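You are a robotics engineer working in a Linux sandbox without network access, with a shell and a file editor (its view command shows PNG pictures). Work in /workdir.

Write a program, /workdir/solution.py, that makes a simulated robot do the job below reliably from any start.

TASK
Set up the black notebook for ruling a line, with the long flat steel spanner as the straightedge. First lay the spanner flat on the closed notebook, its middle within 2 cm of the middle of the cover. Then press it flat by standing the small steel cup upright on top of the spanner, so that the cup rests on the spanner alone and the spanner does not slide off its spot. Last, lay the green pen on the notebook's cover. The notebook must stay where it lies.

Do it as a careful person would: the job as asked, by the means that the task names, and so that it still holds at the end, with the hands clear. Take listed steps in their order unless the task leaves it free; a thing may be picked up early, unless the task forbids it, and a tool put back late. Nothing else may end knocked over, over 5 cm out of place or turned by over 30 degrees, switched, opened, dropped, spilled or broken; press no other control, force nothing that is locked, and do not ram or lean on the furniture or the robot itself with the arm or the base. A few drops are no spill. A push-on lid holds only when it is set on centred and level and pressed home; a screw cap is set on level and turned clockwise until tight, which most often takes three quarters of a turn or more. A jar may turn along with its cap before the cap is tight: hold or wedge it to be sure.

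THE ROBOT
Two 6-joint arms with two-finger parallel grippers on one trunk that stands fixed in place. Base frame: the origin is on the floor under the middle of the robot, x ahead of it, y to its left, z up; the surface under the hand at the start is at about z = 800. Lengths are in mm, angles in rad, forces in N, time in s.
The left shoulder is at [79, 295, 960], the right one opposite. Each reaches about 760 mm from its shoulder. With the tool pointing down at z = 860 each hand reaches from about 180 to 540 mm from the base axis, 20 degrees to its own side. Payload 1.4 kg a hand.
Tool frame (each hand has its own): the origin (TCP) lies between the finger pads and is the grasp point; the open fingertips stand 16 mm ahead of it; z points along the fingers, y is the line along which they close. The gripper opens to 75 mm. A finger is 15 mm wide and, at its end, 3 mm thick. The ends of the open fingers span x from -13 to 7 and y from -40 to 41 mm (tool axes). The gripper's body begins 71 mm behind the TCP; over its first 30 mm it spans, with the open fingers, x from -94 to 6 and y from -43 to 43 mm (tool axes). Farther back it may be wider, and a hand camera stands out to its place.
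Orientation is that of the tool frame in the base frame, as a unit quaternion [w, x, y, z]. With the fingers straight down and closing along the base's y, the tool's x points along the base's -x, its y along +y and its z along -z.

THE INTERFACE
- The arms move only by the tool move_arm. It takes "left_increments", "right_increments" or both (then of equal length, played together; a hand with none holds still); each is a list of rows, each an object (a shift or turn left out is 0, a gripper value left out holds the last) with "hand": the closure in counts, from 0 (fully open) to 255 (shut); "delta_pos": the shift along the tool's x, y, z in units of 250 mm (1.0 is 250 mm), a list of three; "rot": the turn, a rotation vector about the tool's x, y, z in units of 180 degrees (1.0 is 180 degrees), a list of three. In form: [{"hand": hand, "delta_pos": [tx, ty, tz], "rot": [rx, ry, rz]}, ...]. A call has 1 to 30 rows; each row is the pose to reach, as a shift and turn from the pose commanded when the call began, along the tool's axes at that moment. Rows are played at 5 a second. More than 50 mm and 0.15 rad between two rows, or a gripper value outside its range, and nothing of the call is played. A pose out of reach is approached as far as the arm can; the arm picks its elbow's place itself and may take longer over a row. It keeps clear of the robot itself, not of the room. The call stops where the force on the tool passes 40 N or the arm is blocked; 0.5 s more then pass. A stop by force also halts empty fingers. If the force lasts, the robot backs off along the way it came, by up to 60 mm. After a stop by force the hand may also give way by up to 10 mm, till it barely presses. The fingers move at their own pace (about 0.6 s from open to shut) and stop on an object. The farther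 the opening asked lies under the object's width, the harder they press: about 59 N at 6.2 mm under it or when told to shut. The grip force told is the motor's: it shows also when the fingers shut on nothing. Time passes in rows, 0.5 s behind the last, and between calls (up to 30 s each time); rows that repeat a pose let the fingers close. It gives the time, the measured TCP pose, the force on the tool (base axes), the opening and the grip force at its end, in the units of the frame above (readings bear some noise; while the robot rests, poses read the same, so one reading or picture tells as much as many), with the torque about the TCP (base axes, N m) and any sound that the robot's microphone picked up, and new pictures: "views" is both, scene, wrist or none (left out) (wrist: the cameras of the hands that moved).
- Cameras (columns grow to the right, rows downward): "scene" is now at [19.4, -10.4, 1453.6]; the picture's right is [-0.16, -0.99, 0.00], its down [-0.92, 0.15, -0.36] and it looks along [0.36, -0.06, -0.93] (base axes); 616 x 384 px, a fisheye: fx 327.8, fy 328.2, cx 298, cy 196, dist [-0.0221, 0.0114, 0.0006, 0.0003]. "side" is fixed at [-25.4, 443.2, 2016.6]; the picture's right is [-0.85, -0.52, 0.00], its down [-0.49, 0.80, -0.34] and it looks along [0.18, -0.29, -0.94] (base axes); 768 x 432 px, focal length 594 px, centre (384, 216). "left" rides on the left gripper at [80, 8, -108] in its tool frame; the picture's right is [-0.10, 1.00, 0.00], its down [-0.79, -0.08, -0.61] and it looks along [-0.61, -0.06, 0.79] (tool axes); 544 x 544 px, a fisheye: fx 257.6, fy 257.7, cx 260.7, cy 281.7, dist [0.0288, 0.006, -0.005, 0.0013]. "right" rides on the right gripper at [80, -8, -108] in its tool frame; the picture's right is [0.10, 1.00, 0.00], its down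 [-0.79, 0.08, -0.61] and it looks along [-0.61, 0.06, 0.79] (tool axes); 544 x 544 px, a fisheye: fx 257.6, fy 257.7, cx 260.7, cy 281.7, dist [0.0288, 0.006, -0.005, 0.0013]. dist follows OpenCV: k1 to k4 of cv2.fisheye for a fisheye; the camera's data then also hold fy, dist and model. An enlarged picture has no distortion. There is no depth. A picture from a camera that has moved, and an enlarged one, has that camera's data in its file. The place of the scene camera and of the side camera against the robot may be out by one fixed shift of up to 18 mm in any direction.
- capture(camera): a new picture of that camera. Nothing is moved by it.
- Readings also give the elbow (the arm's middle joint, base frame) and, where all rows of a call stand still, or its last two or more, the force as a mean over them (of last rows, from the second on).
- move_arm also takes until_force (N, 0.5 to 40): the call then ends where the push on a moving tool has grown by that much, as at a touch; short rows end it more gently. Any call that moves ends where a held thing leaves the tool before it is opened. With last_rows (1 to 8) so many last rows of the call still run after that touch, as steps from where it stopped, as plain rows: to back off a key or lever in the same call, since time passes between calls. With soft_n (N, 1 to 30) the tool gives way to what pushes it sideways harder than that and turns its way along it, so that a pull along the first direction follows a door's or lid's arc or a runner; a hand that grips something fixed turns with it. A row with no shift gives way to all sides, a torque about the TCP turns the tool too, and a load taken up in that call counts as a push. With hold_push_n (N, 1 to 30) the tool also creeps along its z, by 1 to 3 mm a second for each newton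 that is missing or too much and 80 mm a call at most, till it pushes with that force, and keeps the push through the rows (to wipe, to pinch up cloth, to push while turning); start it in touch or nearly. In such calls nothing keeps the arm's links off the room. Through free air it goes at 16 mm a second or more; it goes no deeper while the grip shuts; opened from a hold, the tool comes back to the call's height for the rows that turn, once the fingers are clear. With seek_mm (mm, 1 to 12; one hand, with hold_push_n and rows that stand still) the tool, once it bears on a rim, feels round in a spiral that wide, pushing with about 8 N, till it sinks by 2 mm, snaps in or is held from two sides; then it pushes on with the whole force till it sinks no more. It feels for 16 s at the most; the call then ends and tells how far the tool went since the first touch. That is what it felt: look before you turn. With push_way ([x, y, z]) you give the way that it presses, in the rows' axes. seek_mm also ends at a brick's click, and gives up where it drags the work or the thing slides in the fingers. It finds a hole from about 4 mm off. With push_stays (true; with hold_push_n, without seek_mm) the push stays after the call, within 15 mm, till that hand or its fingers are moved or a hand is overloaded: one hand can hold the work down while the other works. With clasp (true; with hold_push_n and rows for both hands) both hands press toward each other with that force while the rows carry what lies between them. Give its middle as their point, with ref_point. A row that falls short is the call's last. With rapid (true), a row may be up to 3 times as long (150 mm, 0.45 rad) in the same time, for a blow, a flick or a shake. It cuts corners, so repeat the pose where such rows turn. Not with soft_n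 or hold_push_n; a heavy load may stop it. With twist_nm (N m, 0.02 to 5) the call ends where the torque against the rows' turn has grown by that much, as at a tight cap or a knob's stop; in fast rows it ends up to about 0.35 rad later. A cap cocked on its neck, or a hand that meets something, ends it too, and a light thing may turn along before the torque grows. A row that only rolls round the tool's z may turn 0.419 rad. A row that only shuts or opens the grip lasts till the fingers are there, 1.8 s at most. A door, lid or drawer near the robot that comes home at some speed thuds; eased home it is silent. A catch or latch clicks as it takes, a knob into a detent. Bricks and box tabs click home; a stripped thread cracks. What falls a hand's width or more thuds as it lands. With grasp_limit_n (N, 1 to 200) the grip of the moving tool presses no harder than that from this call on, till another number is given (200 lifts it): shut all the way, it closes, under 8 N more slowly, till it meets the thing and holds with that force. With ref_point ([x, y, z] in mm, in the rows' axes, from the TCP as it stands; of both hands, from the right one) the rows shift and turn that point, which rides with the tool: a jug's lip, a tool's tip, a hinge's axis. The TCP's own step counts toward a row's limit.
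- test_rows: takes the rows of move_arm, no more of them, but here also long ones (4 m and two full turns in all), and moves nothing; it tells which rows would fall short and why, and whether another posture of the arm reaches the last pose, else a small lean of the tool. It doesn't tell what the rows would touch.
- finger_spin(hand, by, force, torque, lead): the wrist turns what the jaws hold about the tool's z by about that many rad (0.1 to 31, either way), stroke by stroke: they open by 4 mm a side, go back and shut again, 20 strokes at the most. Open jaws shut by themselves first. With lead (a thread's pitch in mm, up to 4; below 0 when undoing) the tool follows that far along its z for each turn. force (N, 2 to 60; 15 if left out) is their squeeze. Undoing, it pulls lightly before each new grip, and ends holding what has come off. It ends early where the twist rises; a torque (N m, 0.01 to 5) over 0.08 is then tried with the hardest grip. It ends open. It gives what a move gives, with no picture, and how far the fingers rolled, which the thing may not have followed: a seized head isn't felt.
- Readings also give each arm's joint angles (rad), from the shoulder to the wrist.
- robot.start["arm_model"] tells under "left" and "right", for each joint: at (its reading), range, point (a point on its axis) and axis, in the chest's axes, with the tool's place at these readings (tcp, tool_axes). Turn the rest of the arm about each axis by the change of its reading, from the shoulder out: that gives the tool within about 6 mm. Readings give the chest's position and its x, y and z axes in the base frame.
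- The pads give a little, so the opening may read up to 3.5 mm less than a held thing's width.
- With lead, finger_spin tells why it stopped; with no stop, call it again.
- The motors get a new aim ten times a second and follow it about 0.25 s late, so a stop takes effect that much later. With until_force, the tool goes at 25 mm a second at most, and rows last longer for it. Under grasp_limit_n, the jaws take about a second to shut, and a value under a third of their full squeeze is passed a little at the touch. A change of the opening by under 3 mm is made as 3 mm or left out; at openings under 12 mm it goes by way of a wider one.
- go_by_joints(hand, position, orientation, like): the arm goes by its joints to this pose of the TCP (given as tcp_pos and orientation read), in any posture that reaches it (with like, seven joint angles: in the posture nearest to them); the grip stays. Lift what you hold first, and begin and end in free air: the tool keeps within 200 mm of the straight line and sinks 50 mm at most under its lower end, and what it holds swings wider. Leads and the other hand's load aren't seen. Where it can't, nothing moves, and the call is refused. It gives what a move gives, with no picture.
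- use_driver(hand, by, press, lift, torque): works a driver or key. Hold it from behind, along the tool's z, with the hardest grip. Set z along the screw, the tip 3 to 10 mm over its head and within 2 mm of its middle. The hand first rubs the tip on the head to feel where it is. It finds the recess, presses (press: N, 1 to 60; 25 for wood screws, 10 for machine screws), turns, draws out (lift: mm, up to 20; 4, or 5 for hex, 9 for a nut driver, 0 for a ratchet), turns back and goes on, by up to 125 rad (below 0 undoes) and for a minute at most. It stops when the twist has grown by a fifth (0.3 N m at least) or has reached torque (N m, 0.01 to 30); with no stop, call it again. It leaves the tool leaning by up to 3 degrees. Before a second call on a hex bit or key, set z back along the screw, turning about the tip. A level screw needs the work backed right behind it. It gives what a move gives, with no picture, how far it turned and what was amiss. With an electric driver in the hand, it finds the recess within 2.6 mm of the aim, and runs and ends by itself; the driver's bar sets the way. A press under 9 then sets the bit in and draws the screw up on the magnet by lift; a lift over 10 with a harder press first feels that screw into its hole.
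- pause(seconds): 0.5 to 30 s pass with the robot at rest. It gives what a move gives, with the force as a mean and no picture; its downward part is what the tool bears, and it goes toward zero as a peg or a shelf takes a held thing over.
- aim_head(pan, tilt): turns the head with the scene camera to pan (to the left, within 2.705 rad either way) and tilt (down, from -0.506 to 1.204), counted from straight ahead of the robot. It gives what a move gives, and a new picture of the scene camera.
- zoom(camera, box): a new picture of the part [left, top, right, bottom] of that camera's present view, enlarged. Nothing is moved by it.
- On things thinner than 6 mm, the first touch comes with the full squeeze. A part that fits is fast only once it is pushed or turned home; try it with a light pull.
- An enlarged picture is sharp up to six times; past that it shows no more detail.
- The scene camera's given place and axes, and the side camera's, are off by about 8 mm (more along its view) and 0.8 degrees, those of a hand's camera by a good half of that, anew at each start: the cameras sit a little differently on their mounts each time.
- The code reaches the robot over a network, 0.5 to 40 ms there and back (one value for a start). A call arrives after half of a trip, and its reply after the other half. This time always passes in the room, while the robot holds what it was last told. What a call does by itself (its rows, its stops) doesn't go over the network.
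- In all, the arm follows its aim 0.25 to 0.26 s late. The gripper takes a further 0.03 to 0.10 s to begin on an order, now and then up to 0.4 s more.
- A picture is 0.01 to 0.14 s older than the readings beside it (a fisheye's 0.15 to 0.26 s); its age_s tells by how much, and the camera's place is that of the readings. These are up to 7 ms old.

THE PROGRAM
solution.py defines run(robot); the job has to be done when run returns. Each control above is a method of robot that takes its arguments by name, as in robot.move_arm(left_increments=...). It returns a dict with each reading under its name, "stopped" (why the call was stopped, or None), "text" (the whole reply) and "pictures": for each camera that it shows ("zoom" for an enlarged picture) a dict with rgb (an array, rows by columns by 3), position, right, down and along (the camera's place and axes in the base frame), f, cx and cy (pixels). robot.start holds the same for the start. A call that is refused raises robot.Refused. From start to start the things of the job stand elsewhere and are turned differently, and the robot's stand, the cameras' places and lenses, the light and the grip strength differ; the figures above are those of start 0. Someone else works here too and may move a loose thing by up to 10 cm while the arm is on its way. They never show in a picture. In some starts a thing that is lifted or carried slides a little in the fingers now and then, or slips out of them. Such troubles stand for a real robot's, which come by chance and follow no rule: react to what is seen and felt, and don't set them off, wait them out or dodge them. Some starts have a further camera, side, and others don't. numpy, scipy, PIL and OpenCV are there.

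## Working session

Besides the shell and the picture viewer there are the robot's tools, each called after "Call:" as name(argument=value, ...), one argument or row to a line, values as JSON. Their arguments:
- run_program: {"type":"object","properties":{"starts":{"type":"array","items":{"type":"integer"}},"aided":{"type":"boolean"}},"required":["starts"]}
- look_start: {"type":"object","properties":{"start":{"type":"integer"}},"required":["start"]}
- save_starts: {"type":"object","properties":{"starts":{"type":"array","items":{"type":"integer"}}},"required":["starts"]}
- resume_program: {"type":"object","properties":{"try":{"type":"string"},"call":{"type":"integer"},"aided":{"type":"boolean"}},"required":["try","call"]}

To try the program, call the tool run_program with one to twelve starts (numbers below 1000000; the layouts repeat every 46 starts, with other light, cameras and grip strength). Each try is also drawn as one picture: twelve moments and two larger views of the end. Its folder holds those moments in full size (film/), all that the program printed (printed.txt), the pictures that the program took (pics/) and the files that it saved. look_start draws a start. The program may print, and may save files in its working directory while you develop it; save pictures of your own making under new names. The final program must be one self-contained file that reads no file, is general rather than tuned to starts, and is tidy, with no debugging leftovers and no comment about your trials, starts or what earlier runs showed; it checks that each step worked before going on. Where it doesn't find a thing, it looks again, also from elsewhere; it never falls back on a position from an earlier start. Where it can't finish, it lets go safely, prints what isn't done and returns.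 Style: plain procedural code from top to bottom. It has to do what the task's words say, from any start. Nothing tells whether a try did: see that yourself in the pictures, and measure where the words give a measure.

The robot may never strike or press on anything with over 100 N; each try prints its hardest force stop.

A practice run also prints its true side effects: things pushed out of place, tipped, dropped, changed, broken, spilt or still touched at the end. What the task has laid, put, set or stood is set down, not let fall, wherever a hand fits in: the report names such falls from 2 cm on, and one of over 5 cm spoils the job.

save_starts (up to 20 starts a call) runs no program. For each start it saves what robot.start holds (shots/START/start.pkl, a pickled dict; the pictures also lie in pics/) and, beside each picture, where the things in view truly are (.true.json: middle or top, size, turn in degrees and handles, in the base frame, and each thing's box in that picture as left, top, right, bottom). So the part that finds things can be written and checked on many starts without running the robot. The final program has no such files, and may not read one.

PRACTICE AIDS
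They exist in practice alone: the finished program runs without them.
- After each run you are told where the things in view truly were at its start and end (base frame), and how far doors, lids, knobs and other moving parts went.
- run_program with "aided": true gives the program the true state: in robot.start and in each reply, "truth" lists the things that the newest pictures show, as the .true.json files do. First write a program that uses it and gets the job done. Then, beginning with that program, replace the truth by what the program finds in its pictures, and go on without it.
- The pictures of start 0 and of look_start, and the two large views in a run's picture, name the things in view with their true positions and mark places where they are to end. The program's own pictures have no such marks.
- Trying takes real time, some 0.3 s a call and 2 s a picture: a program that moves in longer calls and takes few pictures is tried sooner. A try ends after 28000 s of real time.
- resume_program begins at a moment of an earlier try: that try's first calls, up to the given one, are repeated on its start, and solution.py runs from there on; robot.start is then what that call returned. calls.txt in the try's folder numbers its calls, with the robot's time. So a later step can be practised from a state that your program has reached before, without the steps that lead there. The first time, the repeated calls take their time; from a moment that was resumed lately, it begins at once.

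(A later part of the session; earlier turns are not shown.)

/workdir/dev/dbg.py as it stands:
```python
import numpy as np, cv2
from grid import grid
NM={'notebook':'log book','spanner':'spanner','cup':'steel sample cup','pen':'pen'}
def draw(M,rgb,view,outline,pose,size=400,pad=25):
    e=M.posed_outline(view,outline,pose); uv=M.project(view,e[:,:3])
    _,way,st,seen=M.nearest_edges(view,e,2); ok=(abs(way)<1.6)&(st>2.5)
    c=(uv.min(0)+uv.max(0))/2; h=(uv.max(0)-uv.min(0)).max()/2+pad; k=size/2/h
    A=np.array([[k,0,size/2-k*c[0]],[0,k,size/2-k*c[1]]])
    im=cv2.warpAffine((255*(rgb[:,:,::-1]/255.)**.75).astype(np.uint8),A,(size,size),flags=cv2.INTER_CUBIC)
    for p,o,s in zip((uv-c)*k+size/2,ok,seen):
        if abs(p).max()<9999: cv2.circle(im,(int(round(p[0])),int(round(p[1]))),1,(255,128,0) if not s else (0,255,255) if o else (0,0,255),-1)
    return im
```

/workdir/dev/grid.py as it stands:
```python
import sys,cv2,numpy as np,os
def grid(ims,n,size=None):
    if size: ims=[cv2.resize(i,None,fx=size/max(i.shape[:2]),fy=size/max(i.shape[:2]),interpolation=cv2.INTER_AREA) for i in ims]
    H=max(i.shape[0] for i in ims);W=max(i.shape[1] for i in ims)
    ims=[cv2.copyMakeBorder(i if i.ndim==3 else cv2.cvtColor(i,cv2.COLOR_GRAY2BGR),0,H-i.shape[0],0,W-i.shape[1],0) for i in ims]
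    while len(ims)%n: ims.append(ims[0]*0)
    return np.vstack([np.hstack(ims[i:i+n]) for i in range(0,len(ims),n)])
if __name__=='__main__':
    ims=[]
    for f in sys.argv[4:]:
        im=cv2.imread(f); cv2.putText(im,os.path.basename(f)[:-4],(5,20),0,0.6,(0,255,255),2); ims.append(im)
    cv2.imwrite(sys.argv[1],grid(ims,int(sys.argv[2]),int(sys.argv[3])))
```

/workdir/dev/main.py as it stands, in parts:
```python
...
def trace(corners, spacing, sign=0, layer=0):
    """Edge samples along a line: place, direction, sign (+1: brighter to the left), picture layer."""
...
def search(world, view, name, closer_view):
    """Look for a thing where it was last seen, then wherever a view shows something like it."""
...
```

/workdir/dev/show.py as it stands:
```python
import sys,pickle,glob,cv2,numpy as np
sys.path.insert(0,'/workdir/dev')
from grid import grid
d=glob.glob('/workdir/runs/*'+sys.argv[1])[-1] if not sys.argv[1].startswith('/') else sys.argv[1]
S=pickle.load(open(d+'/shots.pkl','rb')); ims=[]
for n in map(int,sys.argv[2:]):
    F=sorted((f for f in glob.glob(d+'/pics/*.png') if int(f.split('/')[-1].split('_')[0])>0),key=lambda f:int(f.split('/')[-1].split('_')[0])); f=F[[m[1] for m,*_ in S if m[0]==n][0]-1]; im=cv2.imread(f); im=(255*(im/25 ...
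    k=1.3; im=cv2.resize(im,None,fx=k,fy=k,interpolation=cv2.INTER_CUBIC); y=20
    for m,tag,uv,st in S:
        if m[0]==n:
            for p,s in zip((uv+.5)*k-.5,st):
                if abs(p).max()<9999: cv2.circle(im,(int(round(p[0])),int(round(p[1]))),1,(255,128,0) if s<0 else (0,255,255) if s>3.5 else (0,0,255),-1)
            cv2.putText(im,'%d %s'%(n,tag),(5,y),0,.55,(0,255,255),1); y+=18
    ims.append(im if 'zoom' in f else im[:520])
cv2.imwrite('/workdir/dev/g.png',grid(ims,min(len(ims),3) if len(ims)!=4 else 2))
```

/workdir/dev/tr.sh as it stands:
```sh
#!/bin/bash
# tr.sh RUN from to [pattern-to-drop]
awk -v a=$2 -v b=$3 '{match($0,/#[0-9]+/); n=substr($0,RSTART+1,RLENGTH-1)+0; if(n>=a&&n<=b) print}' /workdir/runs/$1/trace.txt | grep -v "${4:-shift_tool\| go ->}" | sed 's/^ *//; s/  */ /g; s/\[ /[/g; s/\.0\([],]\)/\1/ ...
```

```bash
cd /workdir/dev; ./tr.sh 012_start3 96 250 | head -90; python show.py 012_start3 114 115 119 125 150 156
```

```text
#96 find_grip -> True 0.92 pos[10.1 0.1 33.6] up[-20.4 -0. -53.5] w 46.0 err[-0.1 2.8 0. ] truth[453, -53, 839] tilt 1
#96 sight -> left pen 1.00 [415.7 -213.9 805.2 -0. 0.2] err[2.7 1.1 0.2] truth[413, -215, 805] yaw -170.0 tilt 0
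#100 find_grip -> True 0.75 pos[9.8 0.2 34.2] up[-20.6 -0. -53.5] w 46.0 err[0.2 4.6 -1.5] truth[450, 24, 878] tilt 1
#100 sight -> left notebook 0.89 [413.5 135. 812.7 -0.1 -0.1] err[-2.2 2.2 2.2] truth[419, 134, 806] yaw -161.0 tilt 0
#100 sight -> left spanner 1.00 [423.1 138.6 816.4 -0.3 -0.3] err[-1.7 2.1 -0.6] truth[426, 137, 817] yaw -70.0 tilt 1
#100 look -> held rel [0.1 -0.1 57.3 2.7 114. 44.4]
#101 set_fingers -> 75: 75.0 0.1N
#101 get_clear left
#101 get_clear right
#101 survey t=99.9
#105 sight -> head notebook 0.80 [413.5 135.1 812.7 -0. -0.1] err[-2.2 2.3 2.2] truth[419, 134, 806] yaw -161.0 tilt 0
#106 sight -> head cup MISS [578. 30. 800. 0. 0.] err[125. 16. -6.] truth[453, 14, 826] yaw -73.0 tilt 23
#107 sight -> head cup MISS [458. 12. 800. 0. 0.] err[5. -2. -6.] truth[453, 14, 826] yaw -73.0 tilt 23
#108 sight -> head cup MISS [600. 216. 800. 0. 0.] err[147. 202. -6.] truth[453, 14, 826] yaw -73.0 tilt 23
#109 sight -> head cup MISS [578. 30. 800. 0. 0.] err[125. 16. -6.] truth[453, 14, 826] yaw -73.0 tilt 23
#110 sight -> head cup MISS [458. 12. 800. 0. 0.] err[5. -2. -6.] truth[453, 14, 826] yaw -73.0 tilt 23
#111 sight -> head cup MISS [600. 216. 800. 0. 0.] err[147. 202. -6.] truth[453, 14, 826] yaw -73.0 tilt 23
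#112 sight -> head spanner 0.99 [423.1 138.7 816.4 -0.3 -0.4] err[-1.7 2.1 -0.6] truth[426, 137, 817] yaw -70.0 tilt 1
#113 sight -> head pen 0.94 [416. -213.7 805.2 -0.1 0.2] err[3. 1.3 0.2] truth[413, -215, 805] yaw -170.0 tilt 0
#115 sight -> left cup MISS [660. 354. 800. 0. 0.] err[207. 340. -6.] truth[453, 14, 826] yaw -73.0 tilt 23
#115 sight -> left cup MISS [546. 118. 800. 0. 0.] err[93. 104. -6.] truth[453, 14, 826] yaw -73.0 tilt 23
#115 sight -> left cup MISS [564. 114. 800. 0. 0.] err[111. 100. -6.] truth[453, 14, 826] yaw -73.0 tilt 23
#115 sight -> left cup 0.73 [660.8 352.5 800. -0. 0. ] err[207.8 338.5 -6. ] truth[453, 14, 826] yaw -73.0 tilt 23
#116 in_place -> spanner True [-10.3 -0.2 3.6]
#116 plan_move -> cup left lean 0.65 grasp yaw 0.00 seat [0. 0. 2.] -0.00 on spanner
#116 pick_up cup
#117 set_fingers -> 75: 75.0 0.1N
#119 sight -> left cup 0.78 [658.6 342.6 800. -0. 0.1] err[205.6 328.6 -6. ] truth[453, 14, 826] yaw -73.0 tilt 23
#120 set_fingers -> 75: 75.0 0.1N
#125 sight -> left cup MISS [658.6 342.6 800. -0. 0.1] err[205.6 328.6 -6. ] truth[453, 14, 826] yaw -73.0 tilt 23
#125 RAISE the cup is not seen from the left hand
#125 get_clear left
#126 set_fingers -> 75: 75.0 0.1N
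#131 get_clear right
#131 survey t=158.5
#134 sight -> head notebook 0.78 [415.4 136.1 812.7 -0.1 -0.1] err[-0.3 3.2 2.2] truth[419, 134, 806] yaw -161.0 tilt 0
#135 sight -> head cup MISS [658.6 342.7 800. -0. 0.1] err[205.6 328.7 -6. ] truth[453, 14, 826] yaw -73.0 tilt 23
#136 sight -> head cup MISS [580. 30. 800. 0. 0.] err[127. 16. -6.] truth[453, 14, 826] yaw -73.0 tilt 23
#137 sight -> head cup MISS [566. 110. 800. 0. 0.] err[113. 96. -6.] truth[453, 14, 826] yaw -73.0 tilt 23
#138 sight -> head cup MISS [458. 14. 800. 0. 0.] err[5. 0. -6.] truth[453, 14, 826] yaw -73.0 tilt 23
#139 sight -> head cup MISS [580. 30. 800. 0. 0.] err[127. 16. -6.] truth[453, 14, 826] yaw -73.0 tilt 23
#140 sight -> head cup MISS [566. 110. 800. 0. 0.] err[113. 96. -6.] truth[453, 14, 826] yaw -73.0 tilt 23
#141 sight -> head cup MISS [458. 14. 800. 0. 0.] err[5. 0. -6.] truth[453, 14, 826] yaw -73.0 tilt 23
#142 sight -> head spanner 1.00 [425. 139.7 816.3 -0.4 -0.5] err[0.2 3.1 -0.7] truth[426, 137, 817] yaw -70.0 tilt 1
#143 sight -> head pen 0.93 [417.9 -212.8 805.2 -0.1 0.2] err[4.9 2.2 0.2] truth[413, -215, 805] yaw -170.0 tilt 0
#146 sight -> left cup MISS [668. 364. 800. 0. 0.] err[215. 350. -6.] truth[453, 14, 826] yaw -73.0 tilt 23
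#146 sight -> left cup MISS [578. 116. 800. 0. 0.] err[125. 102. -6.] truth[453, 14, 826] yaw -73.0 tilt 23
#146 sight -> left cup MISS [556. 116. 800. 0. 0.] err[103. 102. -6.] truth[453, 14, 826] yaw -73.0 tilt 23
#146 sight -> left cup 0.72 [674.8 361.7 800. -0. -0. ] err[221.8 347.7 -6. ] truth[453, 14, 826] yaw -73.0 tilt 23
#147 in_place -> spanner True [-10.3 -0.2 3.6]
#147 plan_move -> cup left lean 0.65 grasp yaw 0.00 seat [0. 0. 2.] -0.00 on spanner
#147 pick_up cup
#148 set_fingers -> 75: 75.0 0.0N
#150 sight -> left cup 0.78 [680.8 346.3 800. -0. 0. ] err[227.8 332.3 -6. ] truth[453, 14, 826] yaw -73.0 tilt 23
#151 set_fingers -> 75: 75.0 0.1N
#156 sight -> left cup MISS [680.8 346.3 800. -0. 0. ] err[227.8 332.3 -6. ] truth[453, 14, 826] yaw -73.0 tilt 23
#156 RAISE the cup is not seen from the left hand
#156 get_clear left
#157 set_fingers -> 75: 75.0 0.0N
#161 get_clear right
#161 survey t=215.6
#164 sight -> head notebook 0.80 [417.5 137.3 812.7 -0.1 -0.1] err[1.8 4.4 2.2] truth[419, 134, 806] yaw -161.0 tilt 0
#165 sight -> head cup MISS [680.8 346.4 800. -0. 0. ] err[227.8 332.4 -6. ] truth[453, 14, 826] yaw -73.0 tilt 23
#166 sight -> head cup MISS [582. 32. 800. 0. 0.] err[129. 18. -6.] truth[453, 14, 826] yaw -73.0 tilt 23
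#167 sight -> head cup MISS [462. 14. 800. 0. 0.] err[9. 0. -6.] truth[453, 14, 826] yaw -73.0 tilt 23
#168 sight -> head cup MISS [606. 216. 800. 0. 0.] err[153. 202. -6.] truth[453, 14, 826] yaw -73.0 tilt 23
#169 sight -> head cup MISS [582. 32. 800. 0. 0.] err[129. 18. -6.] truth[453, 14, 826] yaw -73.0 tilt 23
#170 sight -> head cup MISS [462. 14. 800. 0. 0.] err[9. 0. -6.] truth[453, 14, 826] yaw -73.0 tilt 23
#171 sight -> head cup MISS [606. 216. 800. 0. 0.] err[153. 202. -6.] truth[453, 14, 826] yaw -73.0 tilt 23
#172 sight -> head spanner 1.00 [427.2 140.9 816.3 -0.5 -0.6] err[2.4 4.3 -0.7] truth[426, 137, 817] yaw -70.0 tilt 1
#173 sight -> head pen 0.93 [420. -211.6 805.2 -0.1 0.3] err[7. 3.4 0.2] truth[413, -215, 805] yaw -170.0 tilt 0
#175 sight -> left cup MISS [604. 114. 800. 0. 0.] err[151. 100. -6.] truth[453, 14, 826] yaw -73.0 tilt 23
#175 sight -> left cup MISS [580. 114. 800. 0. 0.] err[127. 100. -6.] truth[453, 14, 826] yaw -73.0 tilt 23
#175 sight -> left cup MISS [592. 344. 800. 0. 0.] err[139. 330. -6.] truth[453, 14, 826] yaw -73.0 tilt 23
#175 sight -> left cup 0.67 [608.1 114.8 800. 0. -0. ] err[155.1 100.8 -6. ] truth[453, 14, 826] yaw -73.0 tilt 23
#176 in_place -> spanner True [-10.3 -0.2 3.6]
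#176 plan_move -> cup left lean 0.55 grasp yaw 0.00 seat [0. 0. 2.] -0.00 on spanner
#176 pick_up cup
#177 set_fingers -> 75: 75.0 0.1N
#179 sight -> left cup 0.65 [606.2 118.4 800.1 0. 0. ] err[153.2 104.4 -5.9] truth[453, 14, 826] yaw -73.0 tilt 23
#180 set_fingers -> 75: 75.0 0.0N
#184 sight -> left cup 0.69 [588.4 47.3 800.2 -0.1 -0.1] err[135.3 33.3 -5.8] truth[453, 14, 826] yaw -73.0 tilt 23
#189 sight -> left cup 0.68 [587.8 44.2 800.3 -0.1 -0. ] err[134.8 30.2 -5.7] truth[453, 14, 826] yaw -73.0 tilt 23
#193 sight -> left cup 0.67 [587.4 43.1 800.3 -0.1 -0. ] err[134.4 29.2 -5.7] truth[453, 14, 826] yaw -73.0 tilt 23
#193 RAISE the cup has been moved
#193 get_clear left
#194 set_fingers -> 75: 75.0 0.1N
#200 get_clear right
#200 survey t=281.4
#203 sight -> head notebook 0.80 [418. 136.5 812.6 -0.1 -0.2] err[2.3 3.7 2.1] truth[419, 134, 806] yaw -161.0 tilt 0Traceback (most recent call last):
  File "/workdir/dev/show.py", line 7, in <module>
    F=sorted((f for f in glob.glob(d+'/pics/*.png') if int(f.split('/')[-1].split('_')[0])>0),key=lambda f:int(f.split('/')[-1].split('_')[0])); f=F[[m[1] for m,*_ in S if m[0]==n][0]-1]; im=cv2.imread(f); im=(255*(im/255.)**.7).astype(np.uint8)
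                                                                                                                                                     ~~~~~~~~~~~~~~~~~~~~~~~~~~~~~~~^^^
IndexError: list index out of range
```

View /workdir/runs/012_start3/film.png

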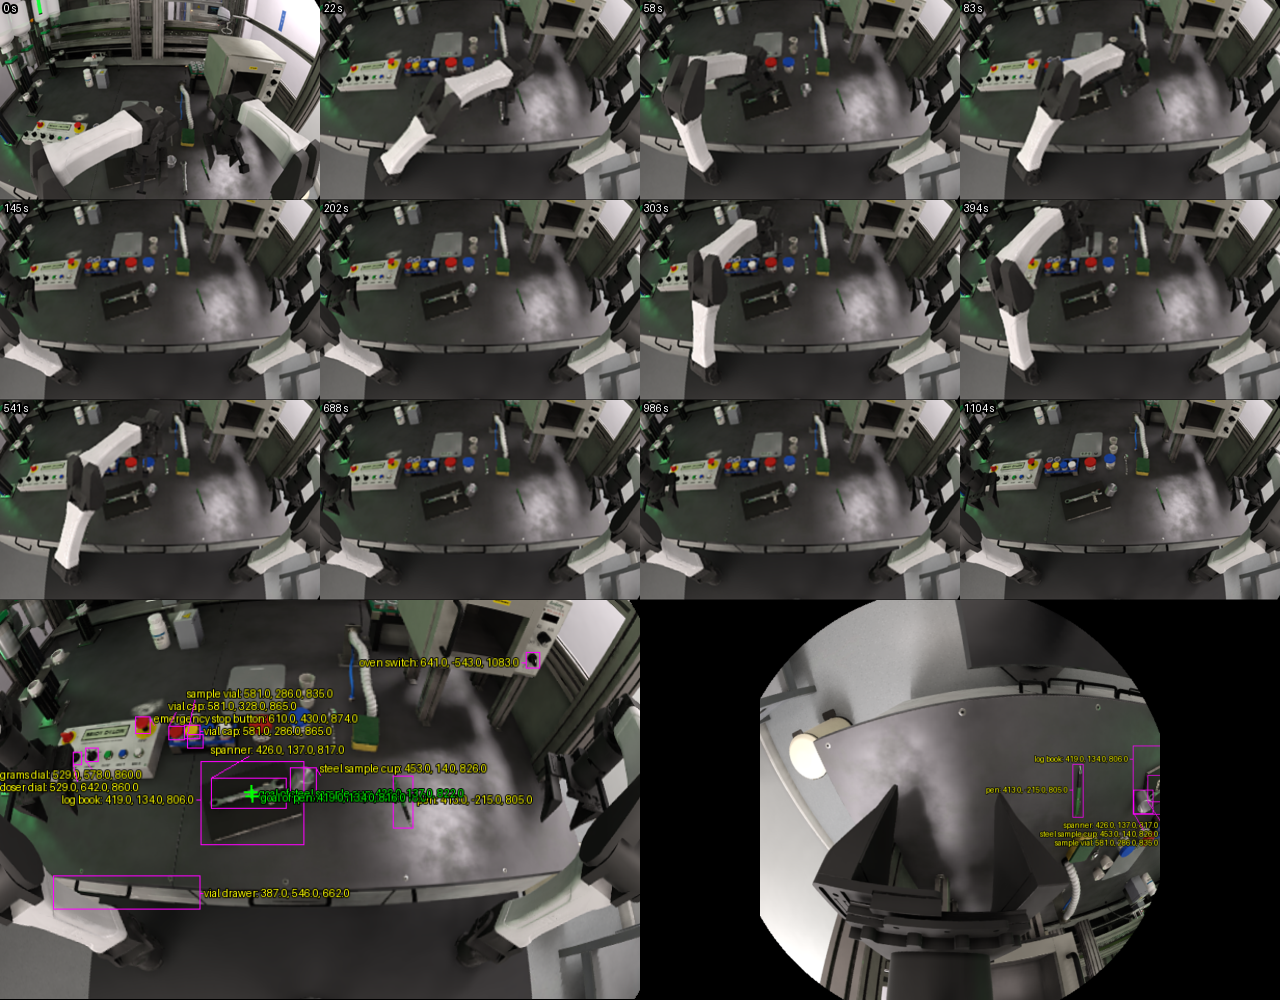

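```bash
cd /workdir/dev; cat > stats.py <<'E'
import glob,re,sys,numpy as np,collections
D=collections.defaultdict(list)
for d in sum((glob.glob('/workdir/runs/%s_*'%a) for a in sys.argv[1:]),[]):
    if d.endswith('012_start3'): continue
    for l in open(d+'/trace.txt'):
        m=re.search(r'sight -> (\w+) (\w+) ([\d.]+) ',l)
        if m: D[('head' if m[1]=='head' else 'hand',m[2])].append(float(m[3]))
for k in sorted(D): print(k,len(D[k]),np.percentile(D[k],[0,1,5,25,50]).round(2))
E
python stats.py 009 010 011 012; grep -h -B3 "slipped out" ../runs/01[012]_*/trace.txt | grep -v get_clear | sed 's/^ *//; s/  */ /g' | cut -c1-150; cat t3.py; ls ../runs/012_start3/pics | head -70 | tr '\n' ' '
```

```text
('hand', 'cup') 339 [0.64 0.66 0.77 0.86 0.91]
('hand', 'notebook') 324 [0.48 0.57 0.7  0.84 0.9 ]
('hand', 'pen') 337 [0.8  0.82 0.86 0.94 0.97]
('hand', 'spanner') 397 [0.81 0.84 0.9  0.95 0.98]
('head', 'cup') 174 [0.82 0.84 0.86 0.9  0.92]
('head', 'notebook') 174 [0.53 0.62 0.67 0.75 0.78]
('head', 'pen') 172 [0.75 0.76 0.8  0.87 0.94]
('head', 'spanner') 174 [0.87 0.89 0.95 0.98 1.  ]
#103 shift_tool -> . [ 0.4 -0.4 6. ] at [415. 115. 852.4] F[-4.4 1.9 -2. ]
#104 go -> left [415.6 113.9 860. ] miss[ 1.7 0.4 -0.2 -0.1 -0.3 -0.1] F[-1.2 0.7 -2.7] t=100.1
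#105 !! stopped in row 1 (left hand): the held thing left the tool; the commanded pose is now the measured one ['time: 101.0', "left joints allow a tu
#105 RAISE the cup slipped out of the fingers
--
#104 shift_tool -> . [ 1.7 -1.2 6. ] at [502.1 -73.4 843.6] F[-1.6 1.1 -4.4]
#105 shift_tool -> . [ 0.4 -0.4 6. ] at [502.7 -74.7 851.4] F[-5.3 4.8 -3.1]
#106 !! stopped in row 1 (left hand): the held thing left the tool; the commanded pose is now the measured one ['time: 102.8', "left joints allow a tu
#106 RAISE the cup slipped out of the fingers
--
#37 set_down notebook
#38 go -> left [360.8 -33.8 877.1] miss[-0.1 0.3 0.4 0. -0.1 0. ] F[-2.1 2. -3.2] t=36.0
#39 !! stopped in row 4 (left hand): the held thing left the tool; the commanded pose is now the measured one ['time: 38.0', "left joints allow a turn
#39 RAISE the spanner slipped out of the fingers
--
#34 sight -> left cup 0.94 [484. 55.3 800.2 0.1 -0.1] err[6. 7.2 0.2] truth[478.0, 48.0, 820.0] yaw 48.0 tilt 0
#35 go -> left [392.1 -45.5 851.3] miss[-1.8 1.6 -3.7 0.4 0.5 0. ] F[ 0.1 1. -3.5] t=37.1
#36 !! stopped in row 10 (left hand): the held thing left the tool; the commanded pose is now the measured one ['time: 39.9', "left joints allow a tur
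#36 RAISE the spanner slipped out of the fingers
--
#131 set_down spanner
#132 go -> left [391.5 28.3 872.6] miss[-0.5 -0.3 -0.9 0. 0. 0. ] F[-0.3 0.2 -3.1] t=130.7
#133 !! stopped in row 6 (left hand): the held thing left the tool; the commanded pose is now the measured one ['time: 132.8', "left joints allow a tu
#133 RAISE the cup slipped out of the fingers
--
#51 shift_tool -> . [-0. -0. -3.] at [ 308.1 -102. 822.6] F[-0.1 -0.8 0.9]
#52 shift_tool -> . [-0. -0. -3.] at [ 307.3 -102.8 819.6] F[-3.7 6.4 0.6]
#53 !! stopped in row 1 (left hand): the held thing left the tool; the commanded pose is now the measured one ['time: 50.1', "left joints allow a turn
#53 RAISE the spanner slipped out of the fingers
import pickle,glob,time,sys
import main as M
from main import *
from dbg import *
np.set_printoptions(suppress=True,linewidth=200,precision=1)
def err(w,n,T):
    c=np.array(T[NM[n]]['centre'],float); p=w['pose'][n]
    q=carried(p,np.array({'notebook':[-3.5,0,-4.5],'cup':[0,0,20.],'spanner':[0,1.3,0],'pen':[0,0,0]}[n]))
    return (q-c), 0 if n=='cup' else np.degrees(wrap(yaw_of(p)-np.radians(T[NM[n]]['yaw'])))
last=[None]
_t=M.take_in
def take(w,v,n,f):
    last[0]=(v,f); _t(w,v,n,f)
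M.take_in=take
ims=[];maps=[]
for f in sorted(glob.glob('../runs/007_*/log.pkl')):
    L=pickle.load(open(f,'rb')); T={t['name']:t for t in L[3]['truth']}
    t0=time.time(); w=new_world(L[0]); out=f.split('/')[2][9:]+' m %.2f %.2f'%tuple(w['mount_share'].values())
    wide=dict(make_view(L[4]['pictures']['zoom']),camera='head')
    for n in ("notebook","cup",'spanner','pen'):
        v=placed_view(w,wide)
        seeds=likely_places(v,n,TABLE+REST[n],WORK_AREA,3)
        expect(w,n,seeds[0])
        ok=sight(w,dict(make_view(L[5+THINGS.index(n)]['pictures']['zoom']),camera='head'),n,40,FOUND[n])
        out+=' | %s %s %.2f'%(n[:3],'' if ok else 'MISS',last[0][1][2])
    map_table(w,wide); im=cv2.remap(L[4]['pictures']['zoom']['rgb'][:,:,::-1].copy(),project(placed_view(w,wide),level_grid(WORK_AREA,TABLE)).astype(np.float32),None,1)
    im[w['bare'],1]|=64; im[w['clutter'],2]=200; t1=time.time()
    for n in STEPS:
        try:
            h,lean,g,seat,base=plan_move(w,n); out+=' [%s %.2f %s]'%(h[0],lean,base and base[:3])
            if not base:
                a,b=cells_of(carried(seat,np.array([[-RADIUS[n],0,0],[RADIUS[n],0,0]])))[:,::-1]; cv2.line(im,tuple(map(int,a)),tuple(map(int,b)),(255,255,0) if n=='pen' else (255,0,255),2)
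        except RuntimeError as e: out+=' [none]'
    out+=' %.1fs'%(time.time()-t1); maps.append(im[::-1,::-1])
    for (i,h,n) in [(9,'left','notebook'),(10,'left','cup'),(12,'right','pen'),(13,'right','spanner')]:
        w['reading']=L[i]; sl=SLOT[h]; restart(w,slice(sl.start+6,sl.stop),JOINT_PLAY)
        w['cov'][sl.start:sl.start+6,sl.start:sl.start+6]+=np.eye(6)*.008**2;v=hand_view(w,h,L[i]['pictures'][h]); last[0]=None
        ok=sight(w,v,n,130,FOUND[n]-.1)
        out+=' || %s %s'%(n[:3],'%.2f'%last[0][1][2] if ok else 'MISS')
        if not ok or last[0][1][2]<.8: ims.append(draw(M,L[i]['pictures'][h]['rgb'],uncovered(w,v,n),OUTLINE[n],w['pose'][n]))
    print(out,round(time.time()-t0,1)); print('     ',*['%s %.1f'%err(w,n,T) for n in THINGS])
if ims: cv2.imwrite('g.png',grid(ims[:16],4))
cv2.imwrite('g2.png',grid(maps,3))
000_left.json 000_left.png 000_right.json 000_right.png 000_scene.json 000_scene.png 000_side.json 000_side.png 004_scene.json 004_scene.png 005_zoom.json 005_zoom.png 006_zoom.json 006_zoom.png 007_zoom.json 007_zoom.png 008_zoom.json 008_zoom.png 009_zoom.json 009_zoom.png 010_zoom.json 010_zoom.png 011_zoom.json 011_zoom.png 015_left.json 015_left.png 019_left.json 019_left.png 029_left.json 029_left.png 038_left.json 038_left.png 044_left.json 044_left.png 060_left.json 060_left.png 072_zoom.json 072_zoom.png 073_zoom.json 073_zoom.png 074_zoom.json 074_zoom.png 075_zoom.json 075_zoom.png 076_zoom.json 076_zoom.png 080_left.json 080_left.png 083_left.json 083_left.png 100_left.json 100_left.png 111_left.json 111_left.png 115_left.json 115_left.png 120_zoom.json 120_zoom.png 121_zoom.json 121_zoom.png 122_zoom.json 122_zoom.png 123_zoom.json 123_zoom.png 125_zoom.json 125_zoom.png 126_zoom.json 126_zoom.png 127_zoom.json 127_zoom.png 
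```

```bash
cd /workdir/dev; python show.py 012_start3 107 115 119; ./tr.sh 012_start7 1 33
```

```text
#5 sight -> head notebook 0.82 [326.3 294.3 812.5 0.1 -0.1] err[-1.2 7.8 2. ] truth[328, 290, 806] yaw -98.0 tilt 0
#6 sight -> head cup 0.93 [387.7 84.2 800. -0. -0.1] err[-1.4 8.2 0. ] truth[389, 76, 820] yaw -82.0 tilt 0
#7 sight -> head spanner 0.99 [347.4 -130.8 803.7 0. -0.1] err[-0.6 7.5 -0.3] truth[348, -137, 804] yaw 0.0 tilt 1
#8 sight -> head pen 0.94 [356.1 -266.1 805.3 -0. 0. ] err[0.1 6.9 0.3] truth[356, -273, 805] yaw 11.0 tilt 0
#8 in_place -> cup False [38.4 215. -3.9]
#8 plan_move -> spanner left lean 0.35 grasp yaw -0.01 seat [-7. 0. 3.7] 1.57 on notebook
#8 pick_up spanner
#9 set_fingers -> 75: 75.0 0.0N
#11 sight -> left spanner 0.96 [352.1 -126.9 803.7 0.1 -0.1] err[4.1 11.4 -0.3] truth[348, -137, 804] yaw 0.0 tilt 1
#11 sight -> left cup 0.83 [394.8 73.9 800.3 -0.1 -0.1] err[5.8 -2.1 0.3] truth[389, 76, 820] yaw -82.0 tilt 0
#11 sight -> left pen 0.90 [364.1 -276.3 805.3 -0. 0.1] err[8.1 -3.3 0.3] truth[356, -273, 805] yaw 11.0 tilt 0
#12 set_fingers -> 36: 36.0 0.0N
#15 sight -> left spanner 0.88 [429.7 -186.6 803.7 0. 0.1] err[16.7 -5.3 -0.3] truth[413, -180, 804] yaw -1.0 tilt 1
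#15 sight -> left pen 0.96 [364.3 -277.2 805.3 -0. 0.1] err[8.3 -4.2 0.3] truth[356, -273, 805] yaw 11.0 tilt 0
#15 RAISE the left arm does not reach far enough
#15 get_clear left
#16 set_fingers -> 50: 50.0 0.1N
#24 get_clear right
#24 survey t=29.3
#30 sight -> head notebook 0.79 [333.6 283.7 812.5 0. -0.1] err[6.1 -2.8 2.1] truth[328, 290, 806] yaw -98.0 tilt 0
#31 sight -> head cup 0.91 [396.1 73. 800.3 -0.1 -0.1] err[7. -3. 0.3] truth[389, 76, 820] yaw -82.0 tilt 0
#32 sight -> head spanner 0.87 [422.1 -185.1 803.7 0.1 -0. ] err[9.1 -3.8 -0.3] truth[413, -180, 804] yaw -1.0 tilt 1
#33 sight -> head pen 0.96 [364.4 -277.5 805.3 -0. 0.1] err[8.4 -4.5 0.3] truth[356, -273, 805] yaw 11.0 tilt 0
#33 in_place -> cup False [-32.6 257.4 -3.7]
#33 plan_move -> spanner right lean 0.15 grasp yaw -0.03 seat [360. -40. 803.7] 0.00 on None
#33 pick_up spanner
```

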